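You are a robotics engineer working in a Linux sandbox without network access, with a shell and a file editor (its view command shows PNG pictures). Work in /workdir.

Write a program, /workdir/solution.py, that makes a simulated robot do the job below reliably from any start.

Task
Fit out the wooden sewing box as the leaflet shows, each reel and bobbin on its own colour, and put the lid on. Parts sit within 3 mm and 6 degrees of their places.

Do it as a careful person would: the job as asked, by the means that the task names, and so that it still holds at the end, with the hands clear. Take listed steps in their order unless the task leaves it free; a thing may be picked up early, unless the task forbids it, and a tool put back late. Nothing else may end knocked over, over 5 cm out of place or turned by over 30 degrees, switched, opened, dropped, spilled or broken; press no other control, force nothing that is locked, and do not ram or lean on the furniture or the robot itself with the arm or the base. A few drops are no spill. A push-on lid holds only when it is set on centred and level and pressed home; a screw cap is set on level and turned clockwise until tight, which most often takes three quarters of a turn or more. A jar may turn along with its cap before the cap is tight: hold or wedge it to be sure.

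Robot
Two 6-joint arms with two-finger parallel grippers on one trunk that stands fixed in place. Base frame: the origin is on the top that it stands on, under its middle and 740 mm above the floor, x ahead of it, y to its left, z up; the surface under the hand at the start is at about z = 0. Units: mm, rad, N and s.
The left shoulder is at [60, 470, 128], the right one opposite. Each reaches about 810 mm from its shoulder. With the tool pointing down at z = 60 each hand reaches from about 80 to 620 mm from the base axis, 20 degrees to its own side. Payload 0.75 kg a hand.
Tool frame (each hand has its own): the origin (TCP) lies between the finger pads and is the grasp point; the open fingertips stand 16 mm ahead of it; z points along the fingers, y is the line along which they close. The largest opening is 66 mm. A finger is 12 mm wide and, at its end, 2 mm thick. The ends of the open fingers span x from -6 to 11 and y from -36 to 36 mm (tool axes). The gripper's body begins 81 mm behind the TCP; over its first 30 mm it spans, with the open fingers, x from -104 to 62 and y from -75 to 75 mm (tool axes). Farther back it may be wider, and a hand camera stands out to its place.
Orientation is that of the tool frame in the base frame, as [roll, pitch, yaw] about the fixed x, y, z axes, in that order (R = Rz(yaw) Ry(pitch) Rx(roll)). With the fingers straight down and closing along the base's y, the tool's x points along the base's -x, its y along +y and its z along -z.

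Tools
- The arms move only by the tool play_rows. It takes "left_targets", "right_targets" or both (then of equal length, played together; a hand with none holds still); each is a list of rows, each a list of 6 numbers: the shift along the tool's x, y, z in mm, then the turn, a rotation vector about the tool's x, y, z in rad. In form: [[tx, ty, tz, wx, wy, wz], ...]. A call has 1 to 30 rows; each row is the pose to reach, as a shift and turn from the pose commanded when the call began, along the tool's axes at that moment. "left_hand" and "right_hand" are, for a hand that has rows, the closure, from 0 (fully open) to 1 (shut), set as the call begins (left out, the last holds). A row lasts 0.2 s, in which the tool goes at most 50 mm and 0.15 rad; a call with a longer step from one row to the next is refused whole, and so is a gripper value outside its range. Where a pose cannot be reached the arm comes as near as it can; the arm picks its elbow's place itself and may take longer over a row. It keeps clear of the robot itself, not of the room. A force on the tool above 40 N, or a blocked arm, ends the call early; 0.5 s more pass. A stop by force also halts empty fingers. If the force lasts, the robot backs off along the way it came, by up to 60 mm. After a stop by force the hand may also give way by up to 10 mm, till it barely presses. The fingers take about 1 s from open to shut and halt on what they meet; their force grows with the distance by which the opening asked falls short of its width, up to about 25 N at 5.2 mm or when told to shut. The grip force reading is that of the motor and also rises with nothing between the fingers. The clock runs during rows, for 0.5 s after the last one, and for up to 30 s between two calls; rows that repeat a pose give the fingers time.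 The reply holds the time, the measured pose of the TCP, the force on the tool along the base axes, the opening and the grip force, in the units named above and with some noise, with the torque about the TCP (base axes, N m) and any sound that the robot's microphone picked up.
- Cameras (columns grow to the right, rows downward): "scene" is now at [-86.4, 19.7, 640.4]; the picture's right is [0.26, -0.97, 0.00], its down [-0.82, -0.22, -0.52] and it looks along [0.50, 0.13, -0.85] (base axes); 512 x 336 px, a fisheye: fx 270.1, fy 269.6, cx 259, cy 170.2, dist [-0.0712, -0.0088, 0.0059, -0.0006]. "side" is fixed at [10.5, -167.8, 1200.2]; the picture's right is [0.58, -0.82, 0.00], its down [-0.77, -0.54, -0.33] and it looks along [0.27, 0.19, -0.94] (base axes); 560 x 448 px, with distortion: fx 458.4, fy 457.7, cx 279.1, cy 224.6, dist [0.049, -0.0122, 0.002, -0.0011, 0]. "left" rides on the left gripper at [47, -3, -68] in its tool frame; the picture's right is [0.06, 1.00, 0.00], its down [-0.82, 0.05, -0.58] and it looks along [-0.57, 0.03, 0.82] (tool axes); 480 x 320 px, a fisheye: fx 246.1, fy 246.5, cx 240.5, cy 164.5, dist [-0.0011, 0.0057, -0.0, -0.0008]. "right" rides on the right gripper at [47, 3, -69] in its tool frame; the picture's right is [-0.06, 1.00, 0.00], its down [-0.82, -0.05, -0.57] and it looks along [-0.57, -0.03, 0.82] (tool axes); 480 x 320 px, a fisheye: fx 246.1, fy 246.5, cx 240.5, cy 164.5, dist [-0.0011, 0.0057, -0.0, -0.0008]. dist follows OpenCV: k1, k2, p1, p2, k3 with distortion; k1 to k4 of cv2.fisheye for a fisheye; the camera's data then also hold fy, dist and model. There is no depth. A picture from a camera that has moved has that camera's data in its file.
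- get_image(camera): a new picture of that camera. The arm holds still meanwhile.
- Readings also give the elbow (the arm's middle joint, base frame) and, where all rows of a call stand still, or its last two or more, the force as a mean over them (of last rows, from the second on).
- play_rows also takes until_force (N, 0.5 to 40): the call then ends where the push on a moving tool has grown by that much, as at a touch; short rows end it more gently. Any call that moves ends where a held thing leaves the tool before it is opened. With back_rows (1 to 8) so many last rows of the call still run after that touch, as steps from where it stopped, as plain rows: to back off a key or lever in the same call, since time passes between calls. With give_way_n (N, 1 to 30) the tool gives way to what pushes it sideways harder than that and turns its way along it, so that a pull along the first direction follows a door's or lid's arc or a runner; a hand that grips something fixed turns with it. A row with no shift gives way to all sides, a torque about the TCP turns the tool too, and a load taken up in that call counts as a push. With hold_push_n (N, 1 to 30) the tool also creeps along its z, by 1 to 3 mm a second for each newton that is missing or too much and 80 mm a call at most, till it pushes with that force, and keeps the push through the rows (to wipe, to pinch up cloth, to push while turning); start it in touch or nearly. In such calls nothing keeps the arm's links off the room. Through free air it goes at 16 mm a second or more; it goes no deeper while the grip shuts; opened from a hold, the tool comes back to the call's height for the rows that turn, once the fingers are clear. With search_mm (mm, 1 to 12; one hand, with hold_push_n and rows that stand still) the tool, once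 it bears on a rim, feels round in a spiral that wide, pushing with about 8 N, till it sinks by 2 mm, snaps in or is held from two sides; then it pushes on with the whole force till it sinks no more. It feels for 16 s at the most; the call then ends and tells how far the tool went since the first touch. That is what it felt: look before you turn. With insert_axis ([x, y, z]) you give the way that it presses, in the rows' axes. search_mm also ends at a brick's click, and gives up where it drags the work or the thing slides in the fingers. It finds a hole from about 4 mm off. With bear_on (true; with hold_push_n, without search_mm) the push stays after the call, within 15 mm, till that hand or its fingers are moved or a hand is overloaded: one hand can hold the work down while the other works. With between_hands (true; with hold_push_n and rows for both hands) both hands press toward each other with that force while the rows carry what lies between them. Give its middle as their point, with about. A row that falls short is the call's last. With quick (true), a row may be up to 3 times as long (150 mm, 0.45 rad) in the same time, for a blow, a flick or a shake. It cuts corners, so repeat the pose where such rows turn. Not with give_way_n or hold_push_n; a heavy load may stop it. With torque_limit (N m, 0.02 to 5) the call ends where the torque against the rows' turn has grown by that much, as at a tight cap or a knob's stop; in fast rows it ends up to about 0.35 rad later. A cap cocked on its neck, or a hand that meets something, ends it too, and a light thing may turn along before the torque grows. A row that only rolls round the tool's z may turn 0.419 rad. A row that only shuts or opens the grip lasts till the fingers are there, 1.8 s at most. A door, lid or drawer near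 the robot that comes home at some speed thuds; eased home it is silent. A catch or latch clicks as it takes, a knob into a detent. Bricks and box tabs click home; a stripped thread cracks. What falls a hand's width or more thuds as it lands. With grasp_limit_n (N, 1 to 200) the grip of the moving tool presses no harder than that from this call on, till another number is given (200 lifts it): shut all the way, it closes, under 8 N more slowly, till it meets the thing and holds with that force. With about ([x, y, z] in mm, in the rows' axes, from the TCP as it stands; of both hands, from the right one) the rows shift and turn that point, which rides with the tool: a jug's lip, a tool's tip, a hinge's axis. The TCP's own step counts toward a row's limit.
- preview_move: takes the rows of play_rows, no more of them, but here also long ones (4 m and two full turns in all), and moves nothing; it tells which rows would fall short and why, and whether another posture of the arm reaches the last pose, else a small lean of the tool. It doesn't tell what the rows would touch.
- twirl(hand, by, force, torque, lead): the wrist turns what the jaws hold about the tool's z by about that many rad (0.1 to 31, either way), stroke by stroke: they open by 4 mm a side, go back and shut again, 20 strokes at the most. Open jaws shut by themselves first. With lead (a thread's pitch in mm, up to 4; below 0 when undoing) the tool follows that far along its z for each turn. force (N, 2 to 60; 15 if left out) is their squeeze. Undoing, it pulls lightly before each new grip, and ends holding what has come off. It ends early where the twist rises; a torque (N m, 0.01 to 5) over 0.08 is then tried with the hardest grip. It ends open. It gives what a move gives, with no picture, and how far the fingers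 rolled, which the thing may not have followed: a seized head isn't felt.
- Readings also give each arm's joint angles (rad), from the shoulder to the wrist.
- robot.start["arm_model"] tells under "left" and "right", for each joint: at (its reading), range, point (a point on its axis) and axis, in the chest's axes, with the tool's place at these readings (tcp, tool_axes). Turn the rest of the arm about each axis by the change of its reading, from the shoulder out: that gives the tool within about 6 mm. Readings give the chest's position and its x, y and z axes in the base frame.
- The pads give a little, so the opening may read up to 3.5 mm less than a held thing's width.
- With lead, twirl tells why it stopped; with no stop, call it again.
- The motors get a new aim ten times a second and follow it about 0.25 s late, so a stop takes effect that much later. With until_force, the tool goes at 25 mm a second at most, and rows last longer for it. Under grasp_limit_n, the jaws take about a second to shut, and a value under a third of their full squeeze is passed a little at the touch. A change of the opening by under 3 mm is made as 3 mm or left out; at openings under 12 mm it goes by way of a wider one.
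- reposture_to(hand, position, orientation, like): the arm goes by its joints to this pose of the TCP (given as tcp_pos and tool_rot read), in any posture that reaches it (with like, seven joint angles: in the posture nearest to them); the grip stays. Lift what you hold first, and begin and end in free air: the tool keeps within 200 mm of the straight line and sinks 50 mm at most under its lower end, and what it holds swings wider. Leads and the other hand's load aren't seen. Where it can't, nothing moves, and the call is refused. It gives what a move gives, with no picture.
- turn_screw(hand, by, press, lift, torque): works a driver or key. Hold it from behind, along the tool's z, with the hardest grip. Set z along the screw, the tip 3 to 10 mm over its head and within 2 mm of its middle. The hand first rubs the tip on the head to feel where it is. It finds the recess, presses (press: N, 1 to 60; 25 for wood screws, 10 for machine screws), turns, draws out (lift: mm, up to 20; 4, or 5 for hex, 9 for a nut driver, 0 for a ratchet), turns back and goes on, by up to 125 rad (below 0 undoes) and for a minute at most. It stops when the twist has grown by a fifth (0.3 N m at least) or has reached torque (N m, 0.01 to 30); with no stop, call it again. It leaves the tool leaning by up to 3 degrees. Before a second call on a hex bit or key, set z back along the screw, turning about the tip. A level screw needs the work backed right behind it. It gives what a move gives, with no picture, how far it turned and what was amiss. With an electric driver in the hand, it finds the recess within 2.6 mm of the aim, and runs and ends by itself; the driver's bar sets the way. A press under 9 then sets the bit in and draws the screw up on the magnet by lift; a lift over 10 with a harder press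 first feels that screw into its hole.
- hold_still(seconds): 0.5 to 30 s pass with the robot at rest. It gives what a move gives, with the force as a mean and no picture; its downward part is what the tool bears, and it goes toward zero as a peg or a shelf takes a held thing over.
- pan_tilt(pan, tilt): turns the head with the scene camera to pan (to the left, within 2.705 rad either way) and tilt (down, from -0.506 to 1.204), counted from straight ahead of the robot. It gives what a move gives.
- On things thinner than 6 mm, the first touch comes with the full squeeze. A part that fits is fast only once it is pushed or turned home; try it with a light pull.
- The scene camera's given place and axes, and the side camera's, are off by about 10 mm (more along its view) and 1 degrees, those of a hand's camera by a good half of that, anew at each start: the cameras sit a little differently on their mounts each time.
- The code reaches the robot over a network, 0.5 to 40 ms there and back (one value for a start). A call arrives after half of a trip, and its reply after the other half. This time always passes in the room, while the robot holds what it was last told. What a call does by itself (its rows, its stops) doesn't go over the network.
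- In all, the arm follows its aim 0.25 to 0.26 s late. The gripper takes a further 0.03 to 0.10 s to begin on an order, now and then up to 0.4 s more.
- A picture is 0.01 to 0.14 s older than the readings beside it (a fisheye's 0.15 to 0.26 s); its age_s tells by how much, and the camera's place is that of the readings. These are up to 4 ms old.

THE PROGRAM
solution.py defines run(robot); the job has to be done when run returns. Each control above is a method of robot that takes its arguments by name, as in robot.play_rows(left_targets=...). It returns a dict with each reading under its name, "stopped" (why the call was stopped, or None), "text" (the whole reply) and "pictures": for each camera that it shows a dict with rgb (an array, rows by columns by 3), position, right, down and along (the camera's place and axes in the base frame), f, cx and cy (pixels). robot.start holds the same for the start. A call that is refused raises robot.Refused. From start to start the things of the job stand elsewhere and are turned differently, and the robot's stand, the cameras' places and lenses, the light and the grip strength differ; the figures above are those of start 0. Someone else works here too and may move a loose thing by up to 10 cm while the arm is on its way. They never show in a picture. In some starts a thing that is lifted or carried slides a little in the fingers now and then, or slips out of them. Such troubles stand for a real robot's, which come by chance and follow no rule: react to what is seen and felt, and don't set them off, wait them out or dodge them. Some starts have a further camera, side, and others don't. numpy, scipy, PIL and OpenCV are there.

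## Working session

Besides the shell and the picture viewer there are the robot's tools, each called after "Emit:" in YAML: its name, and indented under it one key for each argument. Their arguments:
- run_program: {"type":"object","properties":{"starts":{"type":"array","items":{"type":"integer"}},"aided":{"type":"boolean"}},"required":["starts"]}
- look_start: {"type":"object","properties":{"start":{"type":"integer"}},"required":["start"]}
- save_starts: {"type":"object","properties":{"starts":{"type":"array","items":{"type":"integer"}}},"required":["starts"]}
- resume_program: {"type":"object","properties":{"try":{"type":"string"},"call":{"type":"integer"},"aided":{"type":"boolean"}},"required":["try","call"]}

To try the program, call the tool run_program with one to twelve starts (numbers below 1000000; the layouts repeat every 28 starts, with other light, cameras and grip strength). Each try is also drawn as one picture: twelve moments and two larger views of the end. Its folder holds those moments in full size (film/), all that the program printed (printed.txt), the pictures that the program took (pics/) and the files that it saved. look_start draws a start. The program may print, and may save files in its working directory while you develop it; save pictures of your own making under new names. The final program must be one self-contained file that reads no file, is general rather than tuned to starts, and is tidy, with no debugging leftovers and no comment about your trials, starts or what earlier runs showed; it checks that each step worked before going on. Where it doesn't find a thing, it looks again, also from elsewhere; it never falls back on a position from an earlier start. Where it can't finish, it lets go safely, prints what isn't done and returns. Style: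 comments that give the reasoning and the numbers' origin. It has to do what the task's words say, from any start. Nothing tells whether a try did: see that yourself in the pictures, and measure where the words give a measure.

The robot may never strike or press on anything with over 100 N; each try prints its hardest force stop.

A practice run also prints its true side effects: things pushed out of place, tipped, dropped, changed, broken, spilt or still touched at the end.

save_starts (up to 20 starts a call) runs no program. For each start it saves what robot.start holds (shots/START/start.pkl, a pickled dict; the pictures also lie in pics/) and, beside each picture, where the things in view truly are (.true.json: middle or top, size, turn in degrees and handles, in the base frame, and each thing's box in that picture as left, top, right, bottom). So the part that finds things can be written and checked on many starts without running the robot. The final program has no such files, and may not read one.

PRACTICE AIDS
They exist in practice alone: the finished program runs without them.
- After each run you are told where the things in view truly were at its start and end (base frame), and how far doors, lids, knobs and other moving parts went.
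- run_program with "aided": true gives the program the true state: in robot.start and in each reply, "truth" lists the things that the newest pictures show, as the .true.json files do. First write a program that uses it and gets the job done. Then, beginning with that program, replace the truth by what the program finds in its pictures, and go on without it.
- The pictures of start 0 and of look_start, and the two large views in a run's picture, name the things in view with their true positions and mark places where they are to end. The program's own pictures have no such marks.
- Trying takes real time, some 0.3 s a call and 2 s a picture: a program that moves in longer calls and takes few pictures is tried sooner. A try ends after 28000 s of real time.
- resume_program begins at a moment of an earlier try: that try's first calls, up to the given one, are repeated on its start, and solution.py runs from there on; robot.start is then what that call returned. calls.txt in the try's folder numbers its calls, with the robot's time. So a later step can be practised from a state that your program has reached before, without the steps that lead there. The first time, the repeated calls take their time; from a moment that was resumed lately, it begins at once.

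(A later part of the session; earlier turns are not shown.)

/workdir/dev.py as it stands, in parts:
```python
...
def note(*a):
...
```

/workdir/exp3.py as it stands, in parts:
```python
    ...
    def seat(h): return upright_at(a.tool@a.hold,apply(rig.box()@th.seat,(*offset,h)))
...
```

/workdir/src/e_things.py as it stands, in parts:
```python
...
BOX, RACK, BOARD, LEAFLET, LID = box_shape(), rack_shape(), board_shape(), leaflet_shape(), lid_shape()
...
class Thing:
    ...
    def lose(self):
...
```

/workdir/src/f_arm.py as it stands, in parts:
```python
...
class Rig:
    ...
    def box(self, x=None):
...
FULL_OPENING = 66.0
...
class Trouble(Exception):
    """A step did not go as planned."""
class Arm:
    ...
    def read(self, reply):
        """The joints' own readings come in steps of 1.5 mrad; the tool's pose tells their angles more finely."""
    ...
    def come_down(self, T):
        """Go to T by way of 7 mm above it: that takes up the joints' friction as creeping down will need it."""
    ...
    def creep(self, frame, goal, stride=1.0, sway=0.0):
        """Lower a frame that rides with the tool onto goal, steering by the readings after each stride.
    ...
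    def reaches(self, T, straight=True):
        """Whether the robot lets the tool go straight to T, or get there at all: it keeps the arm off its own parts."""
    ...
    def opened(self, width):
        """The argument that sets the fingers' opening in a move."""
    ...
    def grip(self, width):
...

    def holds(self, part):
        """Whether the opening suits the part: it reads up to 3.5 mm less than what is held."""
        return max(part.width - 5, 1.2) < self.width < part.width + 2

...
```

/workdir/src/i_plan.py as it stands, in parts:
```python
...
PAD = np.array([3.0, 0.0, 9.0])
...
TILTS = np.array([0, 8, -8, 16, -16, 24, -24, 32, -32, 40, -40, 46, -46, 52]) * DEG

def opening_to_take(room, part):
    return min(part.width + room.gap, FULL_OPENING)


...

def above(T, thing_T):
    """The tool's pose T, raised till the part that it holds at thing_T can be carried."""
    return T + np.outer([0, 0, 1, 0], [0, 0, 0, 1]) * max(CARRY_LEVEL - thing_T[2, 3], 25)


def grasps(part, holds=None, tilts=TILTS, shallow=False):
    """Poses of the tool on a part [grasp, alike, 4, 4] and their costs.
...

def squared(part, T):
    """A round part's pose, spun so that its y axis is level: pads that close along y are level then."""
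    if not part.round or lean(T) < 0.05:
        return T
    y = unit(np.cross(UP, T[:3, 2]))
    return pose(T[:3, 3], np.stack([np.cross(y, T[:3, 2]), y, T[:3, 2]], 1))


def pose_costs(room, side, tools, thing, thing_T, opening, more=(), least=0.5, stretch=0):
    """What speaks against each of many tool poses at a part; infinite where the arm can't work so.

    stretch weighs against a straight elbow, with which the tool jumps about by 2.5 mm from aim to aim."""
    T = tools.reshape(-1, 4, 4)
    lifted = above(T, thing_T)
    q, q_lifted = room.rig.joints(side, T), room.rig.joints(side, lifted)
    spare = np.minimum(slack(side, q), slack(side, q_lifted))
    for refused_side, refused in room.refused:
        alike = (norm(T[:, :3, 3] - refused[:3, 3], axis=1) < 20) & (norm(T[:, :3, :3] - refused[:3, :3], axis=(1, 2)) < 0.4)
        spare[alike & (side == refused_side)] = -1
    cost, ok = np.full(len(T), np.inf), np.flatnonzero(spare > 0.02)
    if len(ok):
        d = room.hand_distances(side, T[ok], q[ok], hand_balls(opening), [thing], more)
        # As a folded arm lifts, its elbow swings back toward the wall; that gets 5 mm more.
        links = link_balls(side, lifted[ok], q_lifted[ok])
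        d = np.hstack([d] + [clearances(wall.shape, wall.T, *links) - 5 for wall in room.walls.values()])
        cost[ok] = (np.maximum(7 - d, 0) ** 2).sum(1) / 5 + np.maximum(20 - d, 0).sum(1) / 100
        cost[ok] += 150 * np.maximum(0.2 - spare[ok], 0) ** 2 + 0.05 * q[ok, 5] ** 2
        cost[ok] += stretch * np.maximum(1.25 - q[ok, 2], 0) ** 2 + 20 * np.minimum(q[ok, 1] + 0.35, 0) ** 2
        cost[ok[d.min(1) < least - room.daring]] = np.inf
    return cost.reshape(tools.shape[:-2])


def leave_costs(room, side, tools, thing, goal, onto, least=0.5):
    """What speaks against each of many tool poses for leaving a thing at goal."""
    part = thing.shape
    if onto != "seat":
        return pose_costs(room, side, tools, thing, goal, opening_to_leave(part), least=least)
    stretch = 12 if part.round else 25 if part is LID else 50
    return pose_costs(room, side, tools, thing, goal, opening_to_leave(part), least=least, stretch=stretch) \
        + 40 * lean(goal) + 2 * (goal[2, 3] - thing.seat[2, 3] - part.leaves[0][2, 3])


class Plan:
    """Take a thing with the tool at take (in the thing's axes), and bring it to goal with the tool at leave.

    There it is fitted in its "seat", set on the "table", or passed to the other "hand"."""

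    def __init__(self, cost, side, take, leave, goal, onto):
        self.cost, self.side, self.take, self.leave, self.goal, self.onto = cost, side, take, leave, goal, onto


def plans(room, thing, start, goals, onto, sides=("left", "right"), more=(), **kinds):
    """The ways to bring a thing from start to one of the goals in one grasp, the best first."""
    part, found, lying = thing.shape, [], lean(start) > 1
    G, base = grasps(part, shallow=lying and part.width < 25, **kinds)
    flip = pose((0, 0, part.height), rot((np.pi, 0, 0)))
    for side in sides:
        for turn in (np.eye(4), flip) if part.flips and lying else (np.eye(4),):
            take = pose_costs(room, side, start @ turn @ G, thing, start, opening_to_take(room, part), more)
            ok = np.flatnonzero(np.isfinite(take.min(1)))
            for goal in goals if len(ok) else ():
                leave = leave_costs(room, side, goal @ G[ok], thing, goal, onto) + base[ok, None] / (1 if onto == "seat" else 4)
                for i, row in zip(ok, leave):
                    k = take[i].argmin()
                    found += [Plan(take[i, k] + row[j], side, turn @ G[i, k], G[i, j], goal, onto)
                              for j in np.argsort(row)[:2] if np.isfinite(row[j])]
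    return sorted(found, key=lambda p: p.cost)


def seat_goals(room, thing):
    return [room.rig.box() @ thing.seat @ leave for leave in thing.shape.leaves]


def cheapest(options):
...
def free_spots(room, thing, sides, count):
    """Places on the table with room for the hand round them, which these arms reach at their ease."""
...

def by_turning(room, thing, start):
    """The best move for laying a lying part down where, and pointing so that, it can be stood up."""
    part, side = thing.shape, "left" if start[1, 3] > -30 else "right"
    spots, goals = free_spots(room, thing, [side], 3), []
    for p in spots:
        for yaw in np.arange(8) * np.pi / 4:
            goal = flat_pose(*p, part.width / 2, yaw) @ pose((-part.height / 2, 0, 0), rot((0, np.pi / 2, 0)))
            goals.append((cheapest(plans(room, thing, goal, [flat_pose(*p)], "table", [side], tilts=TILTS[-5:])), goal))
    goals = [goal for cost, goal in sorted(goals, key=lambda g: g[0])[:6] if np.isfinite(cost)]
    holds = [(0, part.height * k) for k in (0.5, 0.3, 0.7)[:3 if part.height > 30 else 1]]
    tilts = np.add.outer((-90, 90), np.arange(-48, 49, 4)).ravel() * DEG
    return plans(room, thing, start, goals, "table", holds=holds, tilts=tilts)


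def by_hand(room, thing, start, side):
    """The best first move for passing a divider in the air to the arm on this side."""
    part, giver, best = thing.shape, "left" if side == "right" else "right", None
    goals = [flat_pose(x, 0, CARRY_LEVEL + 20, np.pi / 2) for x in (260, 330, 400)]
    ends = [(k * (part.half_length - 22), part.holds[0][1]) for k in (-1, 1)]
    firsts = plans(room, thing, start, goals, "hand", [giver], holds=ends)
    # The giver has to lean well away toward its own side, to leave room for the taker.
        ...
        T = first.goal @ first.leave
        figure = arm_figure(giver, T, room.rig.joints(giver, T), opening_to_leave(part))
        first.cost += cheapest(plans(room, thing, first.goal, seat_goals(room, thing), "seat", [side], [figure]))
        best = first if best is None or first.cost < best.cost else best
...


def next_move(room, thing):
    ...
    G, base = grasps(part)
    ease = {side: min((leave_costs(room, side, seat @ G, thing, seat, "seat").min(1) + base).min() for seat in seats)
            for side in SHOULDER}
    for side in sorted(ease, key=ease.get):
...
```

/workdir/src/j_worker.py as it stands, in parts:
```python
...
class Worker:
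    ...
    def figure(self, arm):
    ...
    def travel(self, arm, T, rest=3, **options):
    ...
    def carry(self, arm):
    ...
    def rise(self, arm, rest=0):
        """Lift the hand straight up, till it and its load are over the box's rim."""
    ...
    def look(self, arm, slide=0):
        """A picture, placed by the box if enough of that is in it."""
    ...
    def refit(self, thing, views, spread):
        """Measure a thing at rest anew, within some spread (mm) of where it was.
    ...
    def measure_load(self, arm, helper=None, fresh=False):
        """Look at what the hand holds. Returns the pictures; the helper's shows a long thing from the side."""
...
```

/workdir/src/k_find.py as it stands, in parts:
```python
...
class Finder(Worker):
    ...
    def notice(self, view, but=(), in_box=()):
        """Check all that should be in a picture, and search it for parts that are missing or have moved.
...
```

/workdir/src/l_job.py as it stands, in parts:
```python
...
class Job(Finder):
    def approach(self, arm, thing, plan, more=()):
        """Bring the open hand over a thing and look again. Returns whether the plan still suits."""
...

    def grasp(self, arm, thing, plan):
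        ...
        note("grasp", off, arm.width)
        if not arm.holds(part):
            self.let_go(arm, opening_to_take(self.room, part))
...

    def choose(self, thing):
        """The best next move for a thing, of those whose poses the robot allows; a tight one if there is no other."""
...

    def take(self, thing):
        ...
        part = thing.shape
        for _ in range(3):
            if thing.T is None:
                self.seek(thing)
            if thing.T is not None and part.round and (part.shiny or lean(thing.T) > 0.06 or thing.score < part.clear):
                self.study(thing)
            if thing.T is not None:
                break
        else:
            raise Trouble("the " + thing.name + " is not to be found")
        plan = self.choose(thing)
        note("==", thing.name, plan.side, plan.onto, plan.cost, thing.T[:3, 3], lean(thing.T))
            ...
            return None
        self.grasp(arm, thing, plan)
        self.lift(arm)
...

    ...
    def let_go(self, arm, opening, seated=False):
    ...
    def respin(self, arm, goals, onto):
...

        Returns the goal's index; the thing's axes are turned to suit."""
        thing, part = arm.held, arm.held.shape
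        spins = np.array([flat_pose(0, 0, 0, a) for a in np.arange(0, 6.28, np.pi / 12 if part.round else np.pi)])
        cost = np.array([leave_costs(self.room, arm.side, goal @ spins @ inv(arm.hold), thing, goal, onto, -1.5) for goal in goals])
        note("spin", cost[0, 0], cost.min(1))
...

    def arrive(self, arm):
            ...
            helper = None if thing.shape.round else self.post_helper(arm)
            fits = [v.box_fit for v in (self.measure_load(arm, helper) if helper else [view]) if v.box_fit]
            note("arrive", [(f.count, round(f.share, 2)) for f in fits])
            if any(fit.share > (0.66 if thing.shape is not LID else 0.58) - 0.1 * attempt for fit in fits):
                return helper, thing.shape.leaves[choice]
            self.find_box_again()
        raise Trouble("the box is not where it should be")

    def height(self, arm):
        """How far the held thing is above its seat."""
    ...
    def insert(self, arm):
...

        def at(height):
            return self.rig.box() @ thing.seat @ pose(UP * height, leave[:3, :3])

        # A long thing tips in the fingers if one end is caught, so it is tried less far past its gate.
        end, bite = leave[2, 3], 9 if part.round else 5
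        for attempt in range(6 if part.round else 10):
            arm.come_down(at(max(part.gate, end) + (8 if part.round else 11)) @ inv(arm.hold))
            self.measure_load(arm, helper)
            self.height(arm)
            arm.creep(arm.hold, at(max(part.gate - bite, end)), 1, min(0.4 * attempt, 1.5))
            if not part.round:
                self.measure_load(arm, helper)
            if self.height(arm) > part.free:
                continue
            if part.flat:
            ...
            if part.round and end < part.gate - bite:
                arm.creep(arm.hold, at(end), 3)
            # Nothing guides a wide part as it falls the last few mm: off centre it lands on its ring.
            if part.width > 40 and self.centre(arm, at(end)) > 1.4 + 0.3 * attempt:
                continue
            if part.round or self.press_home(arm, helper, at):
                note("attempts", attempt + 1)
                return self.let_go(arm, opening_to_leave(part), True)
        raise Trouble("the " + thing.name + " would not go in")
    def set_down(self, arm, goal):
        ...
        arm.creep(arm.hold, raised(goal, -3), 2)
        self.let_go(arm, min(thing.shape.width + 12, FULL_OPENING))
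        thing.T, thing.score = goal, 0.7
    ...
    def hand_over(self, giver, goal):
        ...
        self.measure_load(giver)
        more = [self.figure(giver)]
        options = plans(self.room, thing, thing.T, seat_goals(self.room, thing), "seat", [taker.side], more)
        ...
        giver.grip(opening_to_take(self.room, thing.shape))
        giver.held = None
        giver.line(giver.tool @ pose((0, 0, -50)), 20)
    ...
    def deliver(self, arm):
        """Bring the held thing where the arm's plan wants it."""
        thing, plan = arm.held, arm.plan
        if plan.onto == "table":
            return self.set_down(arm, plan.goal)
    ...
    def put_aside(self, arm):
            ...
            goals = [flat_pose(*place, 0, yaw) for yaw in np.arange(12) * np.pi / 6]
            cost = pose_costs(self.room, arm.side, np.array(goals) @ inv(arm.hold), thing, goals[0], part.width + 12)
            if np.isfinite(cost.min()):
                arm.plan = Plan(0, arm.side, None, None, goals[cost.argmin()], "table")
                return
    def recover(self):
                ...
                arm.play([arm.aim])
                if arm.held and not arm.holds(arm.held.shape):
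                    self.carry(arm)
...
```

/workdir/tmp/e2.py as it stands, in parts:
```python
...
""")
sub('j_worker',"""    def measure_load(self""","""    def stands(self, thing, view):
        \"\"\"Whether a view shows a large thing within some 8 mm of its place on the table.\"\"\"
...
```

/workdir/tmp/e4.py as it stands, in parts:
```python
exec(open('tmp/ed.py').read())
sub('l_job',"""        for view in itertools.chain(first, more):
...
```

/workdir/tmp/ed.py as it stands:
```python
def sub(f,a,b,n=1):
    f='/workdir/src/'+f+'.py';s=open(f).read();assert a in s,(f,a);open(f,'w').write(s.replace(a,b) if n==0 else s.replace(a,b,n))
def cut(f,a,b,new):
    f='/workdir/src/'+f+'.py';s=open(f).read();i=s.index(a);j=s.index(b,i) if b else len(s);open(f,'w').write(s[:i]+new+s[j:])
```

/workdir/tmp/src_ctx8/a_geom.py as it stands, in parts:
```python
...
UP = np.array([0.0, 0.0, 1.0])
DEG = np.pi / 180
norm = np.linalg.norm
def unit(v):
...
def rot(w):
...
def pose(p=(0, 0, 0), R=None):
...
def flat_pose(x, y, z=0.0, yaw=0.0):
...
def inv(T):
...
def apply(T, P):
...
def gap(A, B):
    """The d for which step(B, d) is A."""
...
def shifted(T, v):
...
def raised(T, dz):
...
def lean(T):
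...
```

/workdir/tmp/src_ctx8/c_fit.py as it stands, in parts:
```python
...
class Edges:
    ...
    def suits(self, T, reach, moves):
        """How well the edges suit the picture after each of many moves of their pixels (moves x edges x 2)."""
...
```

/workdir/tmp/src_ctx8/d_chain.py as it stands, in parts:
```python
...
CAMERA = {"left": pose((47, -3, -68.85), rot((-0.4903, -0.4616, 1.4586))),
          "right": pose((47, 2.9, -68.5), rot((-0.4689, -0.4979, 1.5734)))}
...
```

```bash
cd /workdir; cp -r src tmp/src_030; cat > tmp/e1.py <<'E'
exec(open('tmp/ed.py').read())
cut('i_plan','def opening_to_take','def above','''def opening_to_take(room, span):
    return min(span + room.gap, FULL_OPENING)


def opening_to_leave(span):
    return span + 4


''')
sub('i_plan','def squared(part, T):','''def span_of(part, G):
    """How much of a part lies between the pads of a tool at G, in the part's axes."""
    return part.height if abs(G[2, 1]) > 0.7 else part.width


def end_grasps(part):
    """As grasps, with the pads on a lying part's two ends."""
    turns = [rot((k * np.pi / 2, 0, 0)) for k in (-1, 1)]
    ends = [pose(UP * part.height / 2 - R @ (PAD + 4 * UP * (part.width < 25)), R) for R in turns]
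    return np.array([[flat_pose(0, 0, 0, a) @ G for a in np.arange(36) * np.pi / 18] for G in ends]), np.zeros(2)


def squared(part, T):''')
cut('i_plan','def leave_costs','class Plan','''def leave_costs(room, side, tools, thing, goal, onto, span, least=0.5):
    """What speaks against each of many tool poses for leaving a thing at goal."""
    part, opening = thing.shape, opening_to_leave(span)
    if onto != "seat":
        return pose_costs(room, side, tools, thing, goal, opening, least=least)
    stretch = 12 if part.round else 25 if part is LID else 50
    return pose_costs(room, side, tools, thing, goal, opening, least=least, stretch=stretch) \\
        + 40 * lean(goal) + 2 * (goal[2, 3] - thing.seat[2, 3] - part.leaves[0][2, 3])


''')
cut('i_plan','class Plan','def seat_goals','''class Plan:
    """Take a thing with the tool at take (in the thing's axes), and bring it to goal with the tool at leave.

    There it is fitted in its "seat", set on the "table", or passed to the other "hand"."""

    def __init__(self, cost, side, span, take, leave, goal, onto):
        self.cost, self.side, self.span = cost, side, span
        self.take, self.leave, self.goal, self.onto = take, leave, goal, onto


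def plans(room, thing, start, goals, onto, sides=("left", "right"), more=(), among=None):
    """The ways to bring a thing from start to one of the goals in one grasp, the best first."""
    part, found, lying = thing.shape, [], lean(start) > 1
    G, base = among or grasps(part, shallow=lying and part.width < 25)
    flip, span = pose((0, 0, part.height), rot((np.pi, 0, 0))), span_of(part, G[0, 0])
    for side in sides:
        for turn in (np.eye(4), flip) if part.flips and lying else (np.eye(4),):
            take = pose_costs(room, side, start @ turn @ G, thing, start, opening_to_take(room, span), more)
            ok = np.flatnonzero(np.isfinite(take.min(1)))
            for goal in goals if len(ok) else ():
                leave = leave_costs(room, side, goal @ G[ok], thing, goal, onto, span)
                for i, row in zip(ok, leave + base[ok, None] / (1 if onto == "seat" else 4)):
                    k = take[i].argmin()
                    found += [Plan(take[i, k] + row[j], side, span, turn @ G[i, k], G[i, j], goal, onto)
                              for j in np.argsort(row)[:2] if np.isfinite(row[j])]
    return sorted(found, key=lambda p: p.cost)


''')
cut('i_plan','def by_turning','def by_hand','''def by_turning(room, thing, start):
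    """The best move for laying a lying part down where, and pointing so that, it can be stood up."""
    part, side = thing.shape, "left" if start[1, 3] > -30 else "right"
    steep, goals = grasps(part, tilts=TILTS[-5:], shallow=part.width < 25), []
    for p in free_spots(room, thing, [side], 3):
        for yaw in np.arange(8) * np.pi / 4:
            goal = flat_pose(*p, part.width / 2, yaw) @ pose((-part.height / 2, 0, 0), rot((0, np.pi / 2, 0)))
            goals.append((cheapest(plans(room, thing, goal, [flat_pose(*p)], "table", [side], among=steep)), goal))
    goals = [goal for cost, goal in sorted(goals, key=lambda g: g[0])[:6] if np.isfinite(cost)]
    holds = [(0, part.height * k) for k in (0.5, 0.3, 0.7)[:3 if part.height > 30 else 1]]
    across = grasps(part, holds, np.add.outer((-90, 90), np.arange(-48, 49, 4)).ravel() * DEG, part.width < 25)
    found = [plan for among in (across, end_grasps(part)) for plan in plans(room, thing, start, goals, "table", among=among)]
    return sorted(found, key=lambda p: p.cost)


''')
sub('i_plan','"hand", [giver], holds=ends)','"hand", [giver], among=grasps(part, ends))')
sub('i_plan','opening_to_leave(part))\n        first','opening_to_leave(first.span))\n        first')
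sub('i_plan','thing, seat, "seat").min(1)','thing, seat, "seat", part.width).min(1)')
sub('f_arm','''    def holds(self, part):
        """Whether the opening suits the part: it reads up to 3.5 mm less than what is held."""
        return max(part.width - 5, 1.2) < self.width < part.width + 2''','''    def holds(self):
        """Whether the opening suits the planned grasp: it reads up to 3.5 mm less than what is held."""
        return max(self.plan.span - 5, 1.2) < self.width < self.plan.span + 2''')
sub('j_worker','arm.holds(part)','arm.holds()')
cut('l_job','    def approach','    def choose','''    def approach(self, arm, thing, plan):
        """Bring the open hand over a thing and look again. Returns whether the plan still suits."""
        part, start = thing.shape, squared(thing.shape, thing.T)
        target, opening = start @ plan.take, opening_to_take(self.room, plan.span)
        try:
            self.rise(arm)
            self.travel(arm, above(target, start), **arm.opened(opening))
            if not arm.reaches(target):
                raise Trouble("the hand would come too near to the robot")
        except Trouble as trouble:
            note("refused", trouble)
            self.room.refused.append((arm.side, target))
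            return False
        view = self.look(arm)
        arm.plan, thing.T = plan, start
        if arm.mate.held:
            return bool(self.refit(thing, [view], 7))
        self.notice(view, [thing] if part.round else ())
        # The rack's turn may have been settled only now, which swaps a divider's ends.
        if norm(gap(thing.T, start)[3:]) > 0.3:
            return False
        if not self.refit(thing, [view], 7):
            thing.lose()
            self.notice(view)
            return False
        before, now = (pose_costs(self.room, arm.side, T @ plan.take, thing, T, opening) for T in (start, thing.T))
        return np.isfinite(now) and now < before + 6

    def grasp(self, arm, thing):
        """Go down round the thing, shut the fingers, and check that they hold it."""
        plan = arm.plan
        arm.come_down(raised(thing.T @ plan.take, 6))
        if self.refit(thing, [self.look(arm)], 2) is False:
            if not arm.mate.held:
                thing.lose()
            raise Trouble("the " + thing.name + " has been moved")
        target = thing.T @ plan.take
        arm.creep(np.eye(4), target, 1.2)
        off = gap(arm.tool, target)[:3]
        arm.grip(0)
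        note("grasp", off, arm.width)
        if not arm.holds():
            self.let_go(arm, opening_to_take(self.room, plan.span))
            thing.score = 0.0
            raise Trouble("the fingers missed the " + thing.name)
        # The pads centre the thing. From here on its axes are those in which it will be left.
        hold = inv(arm.tool) @ thing.T
        hold[1, 3] -= (hold @ plan.take)[1, 3]
        arm.held, thing.handled = thing, True
        arm.hold = arm.first_hold = hold @ plan.take @ inv(plan.leave)

''')
sub('l_job','self.grasp(arm, thing, plan)','self.grasp(arm, thing)')
sub('l_job','''        cost = np.array([leave_costs(self.room, arm.side, goal @ spins @ inv(arm.hold), thing, goal, onto, -1.5) for goal in goals])''','''        cost = np.array([leave_costs(self.room, arm.side, goal @ spins @ inv(arm.hold), thing, goal, onto, arm.plan.span, -1.5)
                         for goal in goals])''')
sub('l_job','opening_to_leave(part), True','opening_to_leave(part.width), True')
sub('l_job','min(thing.shape.width + 12, FULL_OPENING)','arm.plan.span + 12')
cut('l_job','        more = [self.figure(giver)]','        giver.held = None','''        for _ in range(3):
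            self.carry(giver)
            options = plans(self.room, thing, thing.T, seat_goals(self.room, thing), "seat", [taker.side], [self.figure(giver)])
            if options and self.approach(taker, thing, options[0]):
                break
        else:
            raise Trouble("the other hand can't take the " + thing.name)
        self.grasp(taker, thing)
        giver.grip(opening_to_take(self.room, giver.plan.span))
''')
sub('l_job','''        thing, part = arm.held, arm.held.shape
        for place in free_spots''','''        thing, plan = arm.held, arm.plan
        for place in free_spots''')
sub('l_job','goals[0], part.width + 12)','goals[0], plan.span + 12)')
sub('l_job','arm.plan = Plan(0, arm.side, None, None, goals[cost.argmin()], "table")','plan.goal, plan.onto = goals[cost.argmin()], "table"')
sub('l_job','arm.holds(arm.held.shape)','arm.holds()')
# search along the ray
sub('l_job','''            self.measure_load(arm, helper)
            self.height(arm)
            arm.creep(arm.hold, at(max(part.gate - bite, end)), 1, min(0.4 * attempt, 1.5))
''','''            self.measure_load(arm, helper)
            # What one picture tells least is how far off the thing is, so each attempt takes that to be another.
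            if part.width < 40 and part.round:
                sight = unit(apply(arm.hold, UP * part.height) - CAMERA[arm.side][:3, 3])
                arm.hold = shifted(arm.hold, sight * (0, -3, 3, -5.5, 0, 5.5)[attempt])
            self.height(arm)
            arm.creep(arm.hold, at(max(part.gate - bite, end)), 1, min(0.4 * attempt, 1.0 if part.round else 1.5))
''')
E
python tmp/e1.py; ./build; grep -n "def test\|import" dev.py | head; ./py tmp/pl1.py 26 5 15 7 3
```

```text
1:import glob,sys,time
7:import pickle,json
8:from common import start,truth,save,tile,big
26 short divider:r5/-32>h> green reel:l2/180>t>l15/-46>t>l2/-24 blue reel:l19/46>t>l4/-24 tape measure:l25/-24>t>l14/-16 pincushion:l14/-46>t>l6/0 30
5 blue reel:l7/-66>t>l10/-52>t>r0/0 13
15 short divider:r5/-40>h> blue reel:l17/46>t>l3/-24 red reel:l15/-52>t>l1/-16 14
7 tape measure:l22/0>t>r16/-16 needle case:l20/46>t>l4/-32 11
3 thimble:l23/-52>t>l2/-8 pincushion:l13/-32>t>l6/0 17
```

```bash
cd /workdir; cat > tmp/e2.py <<'E'
exec(open('tmp/ed.py').read())
sub('l_job','''                arm.creep(arm.hold, at(end), 3)
''','''                arm.creep(arm.hold, at(end), 3)
                if self.height(arm) > end + 4:
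                    continue
''')
E
python tmp/e2.py; ./build
```

```text
(no output)
```

Emit:
run_program:
  starts: [82,95,92,85]
  aided: true

```text
start 82: the program ran to its end; ended at 2642 s after 1819 calls; force stops 0; side effects: none; picture: runs/031_start82/film.png
truly, at the start (base frame, mm): wooden sewing box middle [314.0, 13.0, 34.0], turned -95.0 degrees; long divider middle [337.0, -269.0, 30.0], turned 4.0 degrees; short divider middle [335.0, -237.0, 30.0], turned 4.0 degrees; short divider middle [333.0, -205.0, 30.0], turned 4.0 degrees; red cotton reel middle [392.0, 374.0, 30.0], turned -42.0 degrees; red plastic bobbin middle [304.0, 215.0, 21.0], turned -90.0 degrees; blue cotton reel middle [187.0, 470.0, 14.0], turned -173.0 degrees; blue plastic bobbin middle [304.0, 395.0, 21.0], turned -90.0 degrees; green cotton reel middle [441.0, 199.0, 14.0], turned -84.0 degrees; green plastic bobbin middle [304.0, 335.0, 21.0], turned -90.0 degrees; yellow cotton reel middle [488.0, 237.0, 22.0], turned -4.0 degrees; yellow plastic bobbin middle [304.0, 275.0, 21.0], turned -90.0 degrees; pincushion middle [11.0, 280.0, 18.0], turned 155.0 degrees; round tape measure middle [567.0, 249.0, 11.0], turned 19.0 degrees; silver thimble middle [390.0, 464.0, 11.0], turned 16.0 degrees; needle case middle [270.0, 259.0, 33.0], turned 174.0 degrees
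truly, at the end (base frame, mm): wooden sewing box middle [314.0, 13.0, 34.0], turned -95.0 degrees; long divider middle [314.0, 13.0, 32.0], turned 85.0 degrees; short divider middle [310.0, -31.0, 32.0], turned 175.0 degrees; short divider middle [318.0, 57.0, 32.0], turned 175.0 degrees; red cotton reel middle [368.0, 116.0, 32.0], turned -122.0 degrees; red plastic bobbin middle [379.0, 26.0, 44.0], turned 146.0 degrees; blue cotton reel middle [140.0, 79.0, 14.0], turned 179.0 degrees; blue plastic bobbin middle [337.0, -9.0, 44.0], turned 8.0 degrees; green cotton reel middle [352.0, -59.0, 32.0], turned -52.0 degrees; green plastic bobbin middle [341.0, 29.0, 44.0], turned -173.0 degrees; yellow cotton reel middle [364.0, 76.0, 32.0], turned 5.0 degrees; yellow plastic bobbin middle [375.0, -11.0, 44.0], turned -137.0 degrees; pincushion middle [279.0, 104.0, 28.0], turned -140.0 degrees; round tape measure middle [262.0, -71.0, 21.0], turned -2.0 degrees; silver thimble middle [272.0, 37.0, 41.0], turned -79.0 degrees; needle case middle [268.0, -4.0, 35.0], turned 156.0 degrees
Not done: blue reel, lid
cpu 293 pictures 373

start 95: the program ran to its end; ended at 1248 s after 1204 calls; force stops 0; side effects: none; picture: runs/031_start95/film.png
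truly, at the start (base frame, mm): wooden sewing box middle [206.0, 35.0, 34.0], turned 93.0 degrees; long divider middle [364.0, -207.0, 30.0], turned 0.0 degrees; short divider middle [364.0, -175.0, 30.0], turned 0.0 degrees; short divider middle [364.0, -143.0, 30.0], turned 0.0 degrees; red cotton reel middle [433.0, 276.0, 30.0], turned 174.0 degrees; red plastic bobbin middle [354.0, 265.0, 21.0], turned -90.0 degrees; blue cotton reel middle [230.0, 550.0, 22.0], turned -35.0 degrees; blue plastic bobbin middle [354.0, 445.0, 21.0], turned -90.0 degrees; green cotton reel middle [387.0, 113.0, 22.0], turned 150.0 degrees; green plastic bobbin middle [354.0, 385.0, 21.0], turned -90.0 degrees; yellow cotton reel middle [414.0, 521.0, 14.0], turned 176.0 degrees; yellow plastic bobbin middle [354.0, 325.0, 21.0], turned -90.0 degrees; pincushion middle [571.0, 372.0, 18.0], turned -89.0 degrees; round tape measure middle [430.0, -30.0, 11.0], turned -165.0 degrees; silver thimble middle [486.0, 208.0, 11.0], turned 167.0 degrees; needle case middle [144.0, 319.0, 25.0], turned 125.0 degrees
truly, at the end (base frame, mm): wooden sewing box middle [206.0, 36.0, 34.0], turned 93.0 degrees; long divider middle [206.0, 36.0, 32.0], turned 93.0 degrees; short divider middle [203.0, 80.0, 32.0], turned 3.0 degrees; short divider middle [208.0, -8.0, 32.0], turned -177.0 degrees; red cotton reel middle [168.0, -74.0, 32.0], turned 57.0 degrees; red plastic bobbin middle [144.0, 13.0, 44.0], turned 178.0 degrees; blue cotton reel middle [156.0, 141.0, 32.0], turned 149.0 degrees; blue plastic bobbin middle [180.0, 54.0, 44.0], turned 92.0 degrees; green cotton reel middle [158.0, 102.0, 32.0], turned 78.0 degrees; green plastic bobbin middle [182.0, 16.0, 44.0], turned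 -79.0 degrees; yellow cotton reel middle [166.0, -34.0, 32.0], turned 43.0 degrees; yellow plastic bobbin middle [142.0, 51.0, 44.0], turned 79.0 degrees; pincushion middle [253.0, -48.0, 28.0], turned -138.0 degrees; round tape measure middle [244.0, 126.0, 21.0], turned -67.0 degrees; silver thimble middle [251.0, 18.0, 41.0], turned 110.0 degrees; needle case middle [249.0, 58.0, 35.0], turned -157.0 degrees
The box is fitted out and its lid is on.
cpu 162 pictures 206

start 92: the program ran to its end; ended at 1045 s after 1056 calls; force stops 0; side effects: none; picture: runs/031_start92/film.png
truly, at the start (base frame, mm): wooden sewing box middle [229.0, 61.0, 34.0], turned 170.0 degrees; long divider middle [330.0, -205.0, 30.0], turned -12.0 degrees; short divider middle [336.0, -173.0, 30.0], turned -12.0 degrees; short divider middle [343.0, -142.0, 30.0], turned -12.0 degrees; red cotton reel middle [429.0, -24.0, 22.0], turned -79.0 degrees; red plastic bobbin middle [354.0, 265.0, 21.0], turned -90.0 degrees; blue cotton reel middle [577.0, 361.0, 22.0], turned -70.0 degrees; blue plastic bobbin middle [354.0, 445.0, 21.0], turned -90.0 degrees; green cotton reel middle [518.0, 453.0, 22.0], turned -104.0 degrees; green plastic bobbin middle [354.0, 385.0, 21.0], turned -90.0 degrees; yellow cotton reel middle [445.0, 446.0, 30.0], turned -56.0 degrees; yellow plastic bobbin middle [354.0, 325.0, 21.0], turned -90.0 degrees; pincushion middle [273.0, 479.0, 26.0], turned 14.0 degrees; round tape measure middle [258.0, 255.0, 19.0], turned 41.0 degrees; silver thimble middle [167.0, 274.0, 11.0], turned 107.0 degrees; needle case middle [453.0, 106.0, 25.0], turned 26.0 degrees
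truly, at the end (base frame, mm): wooden sewing box middle [229.0, 60.0, 34.0], turned 170.0 degrees; long divider middle [229.0, 60.0, 32.0], turned -10.0 degrees; short divider middle [186.0, 68.0, 32.0], turned -100.0 degrees; short divider middle [272.0, 53.0, 32.0], turned 80.0 degrees; red cotton reel middle [327.0, -2.0, 32.0], turned -150.0 degrees; red plastic bobbin middle [236.0, -5.0, 44.0], turned -157.0 degrees; blue cotton reel middle [115.0, 36.0, 32.0], turned 137.0 degrees; blue plastic bobbin middle [206.0, 39.0, 44.0], turned 157.0 degrees; green cotton reel middle [154.0, 29.0, 32.0], turned 66.0 degrees; green plastic bobbin middle [243.0, 32.0, 44.0], turned -87.0 degrees; yellow cotton reel middle [288.0, 5.0, 32.0], turned -21.0 degrees; yellow plastic bobbin middle [199.0, 2.0, 44.0], turned 64.0 degrees; pincushion middle [322.0, 88.0, 28.0], turned -127.0 degrees; round tape measure middle [149.0, 118.0, 21.0], turned -59.0 degrees; silver thimble middle [257.0, 100.0, 41.0], turned 96.0 degrees; needle case middle [217.0, 107.0, 35.0], turned -88.0 degrees
the yellow reel has been moved
The box is fitted out and its lid is on.
cpu 76 pictures 197

start 85: the program ran to its end; ended at 1282 s after 1360 calls; force stops 0; side effects: none; picture: runs/031_start85/film.png
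truly, at the start (base frame, mm): wooden sewing box middle [326.0, 56.0, 34.0], turned -92.0 degrees; long divider middle [348.0, -200.0, 30.0], turned -16.0 degrees; short divider middle [357.0, -169.0, 30.0], turned -16.0 degrees; short divider middle [365.0, -139.0, 30.0], turned -16.0 degrees; red cotton reel middle [514.0, 368.0, 22.0], turned 116.0 degrees; red plastic bobbin middle [354.0, 265.0, 21.0], turned -90.0 degrees; blue cotton reel middle [476.0, 44.0, 22.0], turned -44.0 degrees; blue plastic bobbin middle [354.0, 445.0, 21.0], turned -90.0 degrees; green cotton reel middle [218.0, 501.0, 22.0], turned -79.0 degrees; green plastic bobbin middle [354.0, 385.0, 21.0], turned -90.0 degrees; yellow cotton reel middle [555.0, 301.0, 22.0], turned 9.0 degrees; yellow plastic bobbin middle [354.0, 325.0, 21.0], turned -90.0 degrees; pincushion middle [222.0, 400.0, 22.0], turned 59.0 degrees; round tape measure middle [108.0, 178.0, 11.0], turned 139.0 degrees; silver thimble middle [392.0, 332.0, 19.0], turned 41.0 degrees; needle case middle [192.0, 212.0, 25.0], turned -151.0 degrees
truly, at the end (base frame, mm): wooden sewing box middle [326.0, 54.0, 34.0], turned -92.0 degrees; long divider middle [326.0, 54.0, 32.0], turned 88.0 degrees; short divider middle [325.0, 10.0, 32.0], turned -2.0 degrees; short divider middle [328.0, 98.0, 32.0], turned -2.0 degrees; red cotton reel middle [373.0, 161.0, 32.0], turned 37.0 degrees; red plastic bobbin middle [389.0, 71.0, 44.0], turned -82.0 degrees; blue cotton reel middle [367.0, -55.0, 32.0], turned -2.0 degrees; blue plastic bobbin middle [350.0, 35.0, 44.0], turned -168.0 degrees; green cotton reel middle [368.0, -15.0, 32.0], turned -82.0 degrees; green plastic bobbin middle [352.0, 73.0, 44.0],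 turned -150.0 degrees; yellow cotton reel middle [373.0, 121.0, 32.0], turned 12.0 degrees; yellow plastic bobbin middle [388.0, 33.0, 44.0], turned 119.0 degrees; pincushion middle [286.0, 142.0, 28.0], turned 42.0 degrees; round tape measure middle [278.0, -33.0, 21.0], turned 156.0 degrees; silver thimble middle [283.0, 74.0, 41.0], turned -36.0 degrees; needle case middle [282.0, 35.0, 35.0], turned -168.0 degrees
the blue reel would not go in
The box is fitted out and its lid is on.
cpu 107 pictures 248
```

```bash
cd /workdir; awk '/== blue reel/{f=1} /== red reel/{f=0} f' runs/031_start82/notes.txt | grep -v "check\|large\|preview refused" | cut -c1-150 | head -70; grep -c "preview refused" runs/031_start82/notes.txt
```

```text
129 == blue reel left table 3.97 [185.9 450.2  13.8] 1.55
130 refit blue reel 251 0.56 [-0.3 -0.1  1.4]
131 refit blue reel 192 0.55 [ 0.2 -0.2  0.4]
131 grasp [0.6 0.3 0.4] 43.80
132 load 126 0.70 0.70 [-0.2  0.   0.3  0.2  0.   0. ] w 43.80
133 load 126 0.71 0.71 [-0.1 -0.1  0.   0.   0.   0. ] w 43.80
137 study blue reel [0.8 0.8 0.9] 1.59 [141.3  57.   13.8]
137 == blue reel left table 16.99 [140.8  57.3  13.7] 1.56
138 refit blue reel 206 0.65 [-0.  -0.4  0.2]
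141 study blue reel [0.9 0.8 0.9] 1.59 [141.4  56.9  14. ]
141 == blue reel left table 17.20 [141.   57.2  13.9] 1.56
142 refit blue reel 207 0.66 [ 0.1 -0.3 -0.3]
145 study blue reel [0.9 0.8 0.9] 1.59 [141.3  56.9  13.7]
145 == blue reel left table 17.28 [141.   57.2  13.6] 1.56
146 refit blue reel 201 0.70 [ 0.3 -0.2 -0.3]
149 study blue reel [0.9 0.8 0.9] 1.59 [141.3  57.2  13.6]
149 == blue reel left table 17.39 [140.9  57.2  13.4] 1.56
150 refit blue reel 205 0.71 [ 0.1 -0.2 -0.2]
153 study blue reel [0.9 0.8 0.9] 1.58 [141.   57.2  13.3]
153 == blue reel left table 17.46 [140.8  57.1  13.2] 1.56
154 refit blue reel 197 0.68 [ 0.3 -0.1 -0.1]
157 study blue reel [0.9 0.8 0.9] 1.58 [141.1  57.2  13.3]
157 == blue reel left table 17.38 [140.7  57.1  13.1] 1.56
158 refit blue reel 205 0.71 [ 0.4 -0.3 -0.1]
161 study blue reel [0.8 0.9 0.9] 1.58 [141.2  57.3  13.3]
161 == blue reel left table 17.33 [140.8  57.1  13.1] 1.55
162 refit blue reel 203 0.71 [ 0.3 -0.3 -0.1]
165 study blue reel [0.8 0.8 0.9] 1.58 [141.   57.2  13.1]
165 == blue reel left table 17.42 [140.8  57.1  12.9] 1.55
166 refit blue reel 202 0.71 [ 0.3 -0.4 -0. ]
169 study blue reel [0.8 0.9 0.9] 1.58 [141.1  57.2  13.2]
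169 == blue reel left table 17.28 [140.8  57.1  13.1] 1.55
170 refit blue reel 202 0.71 [ 0.3 -0.2  0. ]
173 study blue reel [0.8 0.9 0.9] 1.58 [141.1  57.3  13.2]
173 == blue reel left table 17.11 [140.7  57.2  12.9] 1.55
174 refit blue reel 205 0.65 [ 0.4 -0.4 -0.4]
177 study blue reel [0.8 0.9 0.9] 1.58 [140.8  57.3  12.8]
177 == blue reel left table 17.60 [140.5  57.   12.6] 1.55
178 refit blue reel 202 0.70 [ 0.6 -0.   0.2]
181 study blue reel [0.8 0.9 0.9] 1.58 [141.   57.3  13.1]
181 == blue reel left table 17.52 [140.7  57.1  12.9] 1.55
182 refit blue reel 202 0.68 [ 0.4 -0.4 -0.1]
185 study blue reel [0.8 0.9 0.9] 1.59 [141.2  57.4  13. ]
185 == blue reel left table 17.75 [140.8  57.   12.8] 1.56
186 refit blue reel 204 0.69 [ 0.3 -0.2 -0.1]
189 study blue reel [0.8 0.9 0.9] 1.59 [141.   57.3  13.1]
189 == blue reel left table 17.73 [140.7  57.   12.9] 1.56
190 refit blue reel 205 0.69 [ 0.3 -0.3 -0.4]
193 study blue reel [0.8 0.9 0.9] 1.58 [140.9  57.4  12.9]
193 == blue reel left table 17.81 [140.7  57.1  12.6] 1.55
194 refit blue reel 209 0.72 [ 0.4 -0.1  0.3]
197 study blue reel [0.8 0.9 0.9] 1.59 [141.2  57.2  13.3]
197 == blue reel left table 17.44 [140.8  57.1  13.1] 1.56
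198 refit blue reel 201 0.69 [ 0.2 -0.1 -0. ]
201 study blue reel [0.8 0.9 0.9] 1.59 [141.3  57.   13.8]
201 == blue reel left table 16.67 [141.   57.5  13.7] 1.55
202 refit blue reel 202 0.69 [ 0.1 -0.7 -0.8]
205 study blue reel [0.8 0.8 0.9] 1.58 [141.1  57.3  13. ]
205 == blue reel left table 17.29 [140.7  57.2  12.8] 1.55
206 refit blue reel 203 0.69 [ 0.2 -0.3  0. ]
209 study blue reel [0.9 0.8 0.9] 1.59 [141.2  57.3  13.2]
209 == blue reel left table 17.54 [140.8  57.1  13. ] 1.56
210 refit blue reel 204 0.69 [ 0.3 -0.1  0.1]
293 == blue reel left table 17.19 [140.6  57.3  13.1] 1.55
294 refit blue reel 195 0.70 [ 0.3 -0.6  0. ]
297 study blue reel [0.9 0.8 0.9] 1.59 [141.   57.   13.2]
297 == blue reel left table 17.56 [140.6  57.   13. ] 1.56
298 refit blue reel 201 0.73 [ 0.4 -0.2 -0.1]
301 study blue reel [0.8 0.9 0.9] 1.58 [141.1  57.   13.3]
301 == blue reel left table 17.19 [140.6  57.1  13.1] 1.55
13
```

```bash
cd /workdir; awk '/== blue reel/{f=1} /== red reel/{f=0} f' runs/031_start85/notes.txt | grep -v "check\|large\|preview refused" | cut -c1-150 | head -70; grep attempts runs/031_start{95,92}/notes.txt | awk '{printf "%s ",$NF}'
```

```text
 96 == blue reel left seat 2.48 [481.8  55.9  -0.3] 0.01
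 97 refit blue reel 265 0.86 [ 0.8 -6.4  0.4]
 98 refit blue reel 291 0.73 [-0.6 -0.2 -1.2]
 98 grasp [-0.5  0.4 -2. ] 26.70
 99 load 243 0.64 0.64 [-0.9  0.2 -1.2  0.2 -0.7 -0. ] w 26.70
 99 spin 0.75 [0.8]
100 load 245 0.65 0.65 [ 0.1 -0.   0.   0.   0.1 -0. ] w 26.70
100 arrive [(450, (0.89))]
101 load 229 0.66 0.66 [ 0.1 -0.  -0.1  0.   0.1 -0. ] w 26.70
101 off [-1.3  0.3 39. ] [-0.2  0.2  0.1] [-1.2  1.6  1.1]
101 off [-0.1 -0.8 24. ] [-0.2 -0.   0. ] [ 0.  -0.7  1.5]
101 off [-0.2  0.1  7.4] [ 0.2 -0.1 -0. ] [-0.4  1.3  5.3]
102 load 231 0.67 0.67 [ 0.1 -0.  -0.1  0.1  0.2 -0. ] w 26.70
102 off [-3.  -1.6 41.8] [-0.1  0.1 -0. ] [ 2.1 -2.4  3.5]
102 off [ 0.1 -0.3 23.6] [-0.1 -0.1 -0.4] [ 3.6 -3.5  3.1]
102 off [ 0.6  0.2 20.2] [ 0.3 -0.4  0.2] [-0.8  2.5 13.6]
103 load 234 0.22 0.56 [ 2.8 -0.1 -1.7  0.1  6.6 -0. ] w 26.70
103 off [ 3.   0.3 38.5] [-1.9  6.1 -0.2] [ 6.8 -9.8  0.4]
103 off [ 1.3  1.3 31.5] [ 0.1 -0.4  0. ] [ 4.1 -7.2  0.8]
104 load 222 0.66 0.66 [ 0.  0. -0. -0. -0.  0.] w 26.70
104 off [-6.6 -2.8 45.2] [ 0.  -0.  -0.2] [ 5.  -6.6 -1.5]
104 off [-4.5 -0.9 49.8] [ 0.4 -0.3  0.1] [-0.9  2.  -1.6]
105 load 226 0.64 0.64 [ 0.   0.1  0.  -0.   0.   0. ] w 26.70
105 off [ 5.3  2.  36.9] [-0.2  0.2 -0.1] [ 0.3 -1.5  2.2]
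105 off [-0.9 -0.1 23.4] [-0.1  0.5 -0. ] [-4.5  6.4  0.6]
105 off [0.8 0.4 8.2] [ 0.2 -0.3  0. ] [-0.5  5.5  9.6]
106 load 230 0.60 0.69 [ 0.5  0.1 -0.4 -0.1  0.4  0. ] w 26.70
106 off [ 4.7  0.8 38.4] [-0.1  0.5 -0. ] [ 5.8 -7.7 -0.3]
106 off [-0.1 -0.5 32.8] [ 0.1 -0.2 -0.1] [-0.4  1.7  0.6]
106 TROUBLE the blue reel would not go in
107 load 231 0.58 0.69 [ 0.6  0.1 -0.5 -0.   0.3  0. ] w 26.70
107 spin 0.62 [0.6]
108 load 230 0.56 0.66 [ 0.6  0.1 -0.5 -0.1  0.3  0. ] w 26.70
108 arrive [(359, (0.96))]
109 load 232 0.57 0.70 [ 0.5  0.1 -0.5 -0.   0.6  0. ] w 26.70
109 off [-0.2  1.2 39. ] [-0.   0.5  0.1] [ 1.4 -3.4  2.5]
109 off [ 0.1  0.5 25.9] [ 0.1 -0.1 -0. ] [0.5 0.2 3.5]
109 off [-0.7 -0.1  2.1] [-0.3  0.3  0.1] [-2.4  3.7  2.9]
109 attempts 1
110 sits blue reel 1 248 0.85 0.85 0.48 0.23 0.26
1 2 1 1 1 1 1 2 1 1 2 1 1 1 1 2 2 2 1 1 1 1 1 1 1 1 1 1 1 1 1 2 
```

```bash
cd /workdir; cat > tmp/e3.py <<'E'
exec(open('tmp/ed.py').read())
cut('l_job','        def at(height):','            if not part.round:\n                self.measure_load','''        def at(height):
            return shifted(self.rig.box() @ thing.seat @ pose(UP * height, leave[:3, :3]), doubt)

        # What one picture tells least is how far off a small thing is: each attempt allows for another error.
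        sight = unit(thing.middle - (arm.tool @ CAMERA[arm.side])[:3, 3]) * (1, 1, 0) * (part.round and part.width < 40)
        # A long thing tips in the fingers if one end is caught, so it is tried less far past its gate.
        end, bite = leave[2, 3], 9 if part.round else 5
        for attempt in range(6 if part.round else 10):
            doubt = sight * (0, 3, -3, 5.5, 0, -5.5)[attempt % 6]
            arm.come_down(at(max(part.gate, end) + (8 if part.round else 11)) @ inv(arm.hold))
            self.measure_load(arm, helper)
            self.height(arm)
            arm.creep(arm.hold, at(max(part.gate - bite, end)), 1, min(0.4 * attempt, 1.0 if part.round else 1.5))
''')
sub('l_job','if self.height(arm) > end + 4:','if self.height(arm) > part.free - 2.5:')
sub('i_plan','def pose_costs(room, side, tools, thing, thing_T, opening, more=(), least=0.5, stretch=0):','def pose_costs(room, side, tools, thing, thing_T, opening, more=(), lenient=False, stretch=0):')
sub('i_plan','''    stretch weighs against a straight elbow, with which the tool jumps about by 2.5 mm from aim to aim."""''','''    stretch weighs against a straight elbow, with which the tool jumps about by 2.5 mm from aim to aim.
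    A plan that is under way is judged leniently, so that each new measurement doesn't upset it."""''')
sub('i_plan','np.flatnonzero(spare > 0.02)','np.flatnonzero(spare > (0 if lenient else 0.02))')
sub('i_plan','d.min(1) < least - room.daring','d.min(1) < (-1.5 if lenient else 0.5) - room.daring')
sub('i_plan','onto, span, least=0.5):','onto, span, lenient=False):')
sub('i_plan','least=least','lenient=lenient',0)
sub('l_job','arm.plan.span, -1.5)','arm.plan.span, True)')
cut('l_job','        before, now = (pose_costs','    def grasp','''        before, now = (pose_costs(self.room, arm.side, T @ plan.take, thing, T, opening, lenient=True) for T in (start, thing.T))
        suits = np.isfinite(now) and now < before + 6
        if not suits and norm(gap(thing.T, start)[:3]) < 3:
            self.room.refused.append((arm.side, target))
        return suits

''')
cut('i_plan','    steep, goals = grasps','def by_hand','''    steep, goals = grasps(part, tilts=TILTS[-5:], shallow=part.width < 25), []
    for p in free_spots(room, thing, [side], 5):
        for yaw in np.arange(8) * np.pi / 4:
            goal = flat_pose(*p, part.width / 2, yaw) @ pose((-part.height / 2, 0, 0), rot((0, np.pi / 2, 0)))
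            goals.append((cheapest(plans(room, thing, goal, [flat_pose(*p)], "table", [side], among=steep)), goal))
    holds = [(0, part.height * k) for k in (0.5, 0.3, 0.7)[:3 if part.height > 30 else 1]]
    across, found = grasps(part, holds, np.add.outer((-90, 90), np.arange(-48, 49, 4)).ravel() * DEG, part.width < 25), []
    for later, goal in sorted(goals, key=lambda g: g[0])[:6]:
        for among in (across, end_grasps(part)) if np.isfinite(later) else ():
            for plan in plans(room, thing, start, [goal], "table", among=among)[:1]:
                plan.cost += later
                found.append(plan)
    return sorted(found, key=lambda p: p.cost)


''')
E
python tmp/e3.py; ./build; cat tmp/lv.py; grep -n "^ *12[0-9] " runs/031_start82/notes.txt | tail -22
```

```text
from dev import *
def load(run):
    L=pickle.load(open(f'/workdir/runs/{run}/log.pkl','rb'));return L
def logview(e,x=None):
    rig=Rig();rig.x=e['x'] if x is None else x
    p=dict(e['pic'])
    if p['rgb'].ndim<3: p['rgb']=cv2.imdecode(p['rgb'],1)
    a=Arm.__new__(Arm);a.rig=rig;a.side=e['side'];a.tweak=e.get('tweak',np.eye(4));a.width=e['width'];a.rested=3;a.robot=Fake({});a.robot.pics={a.side:p};v=a.look();v.rig=rig;v.arm=a;a.q=e['q'];return v
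def logroom(e):
    rig=Rig();rig.x=e['x'];room=Room(rig)
    for t,(n,T) in zip((room.rack,room.board,room.leaflet,*room.kit),e['things']): t.T=T
    return room
def crop(v,scene,p,h=56,s=3,sp=2,others=[]):
    im=overlay(v,scene,s,spacing=sp,others=others);uv=(v.project(np.array(p,float))+.5)*s
    return cv2.getRectSubPix(im,(2*h*s,2*h*s),tuple(map(float,uv)))[::-1,::-1]
260:123 spin 0.96 [1.]
261:124 load 248 0.64 0.64 [ 0.1  0.  -0.2 -0.   0.1  0. ] w 27.00
262:124 arrive [(563, (0.89))]
263:125 load 235 0.66 0.66 [ 0.  -0.  -0.2  0.  -0.1 -0. ] w 27.00
264:125 off [ 0.9  0.8 41.7] [ 0.2 -0.1  0.1] [ 0.7 -2.5  2.9]
265:125 off [-0.3  0.2 25.7] [-0.1  0.1  0.2] [ 1.7 -1.3  2.9]
266:125 off [0.9 0.2 4.2] [ 0.2 -0.1 -0.1] [ 1.8 -2.8  2.5]
267:125 attempts 1
268:126 sits green reel 1 206 0.87 0.87 0.19 0.31 0.16
269:127 check yellow bobbin 0.75 0.90
270:127 check green bobbin 0.84 0.90
271:127 check needle case 0.81 0.90
272:127 check thimble 0.72 0.78
273:128 check yellow bobbin 0.75 0.90
274:128 check green bobbin 0.81 0.90
275:128 check blue bobbin 0.83 0.90
276:128 check thimble 0.75 0.80
277:129 check red reel 0.87 0.90
278:129 check blue bobbin 0.83 0.90
279:129 check thimble 0.80 0.82
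280:129 study blue reel [0.8 0.8 0.8] 1.61 [185.9 449.9  14. ]
281:129 == blue reel left table 3.97 [185.9 450.2  13.8] 1.55
```

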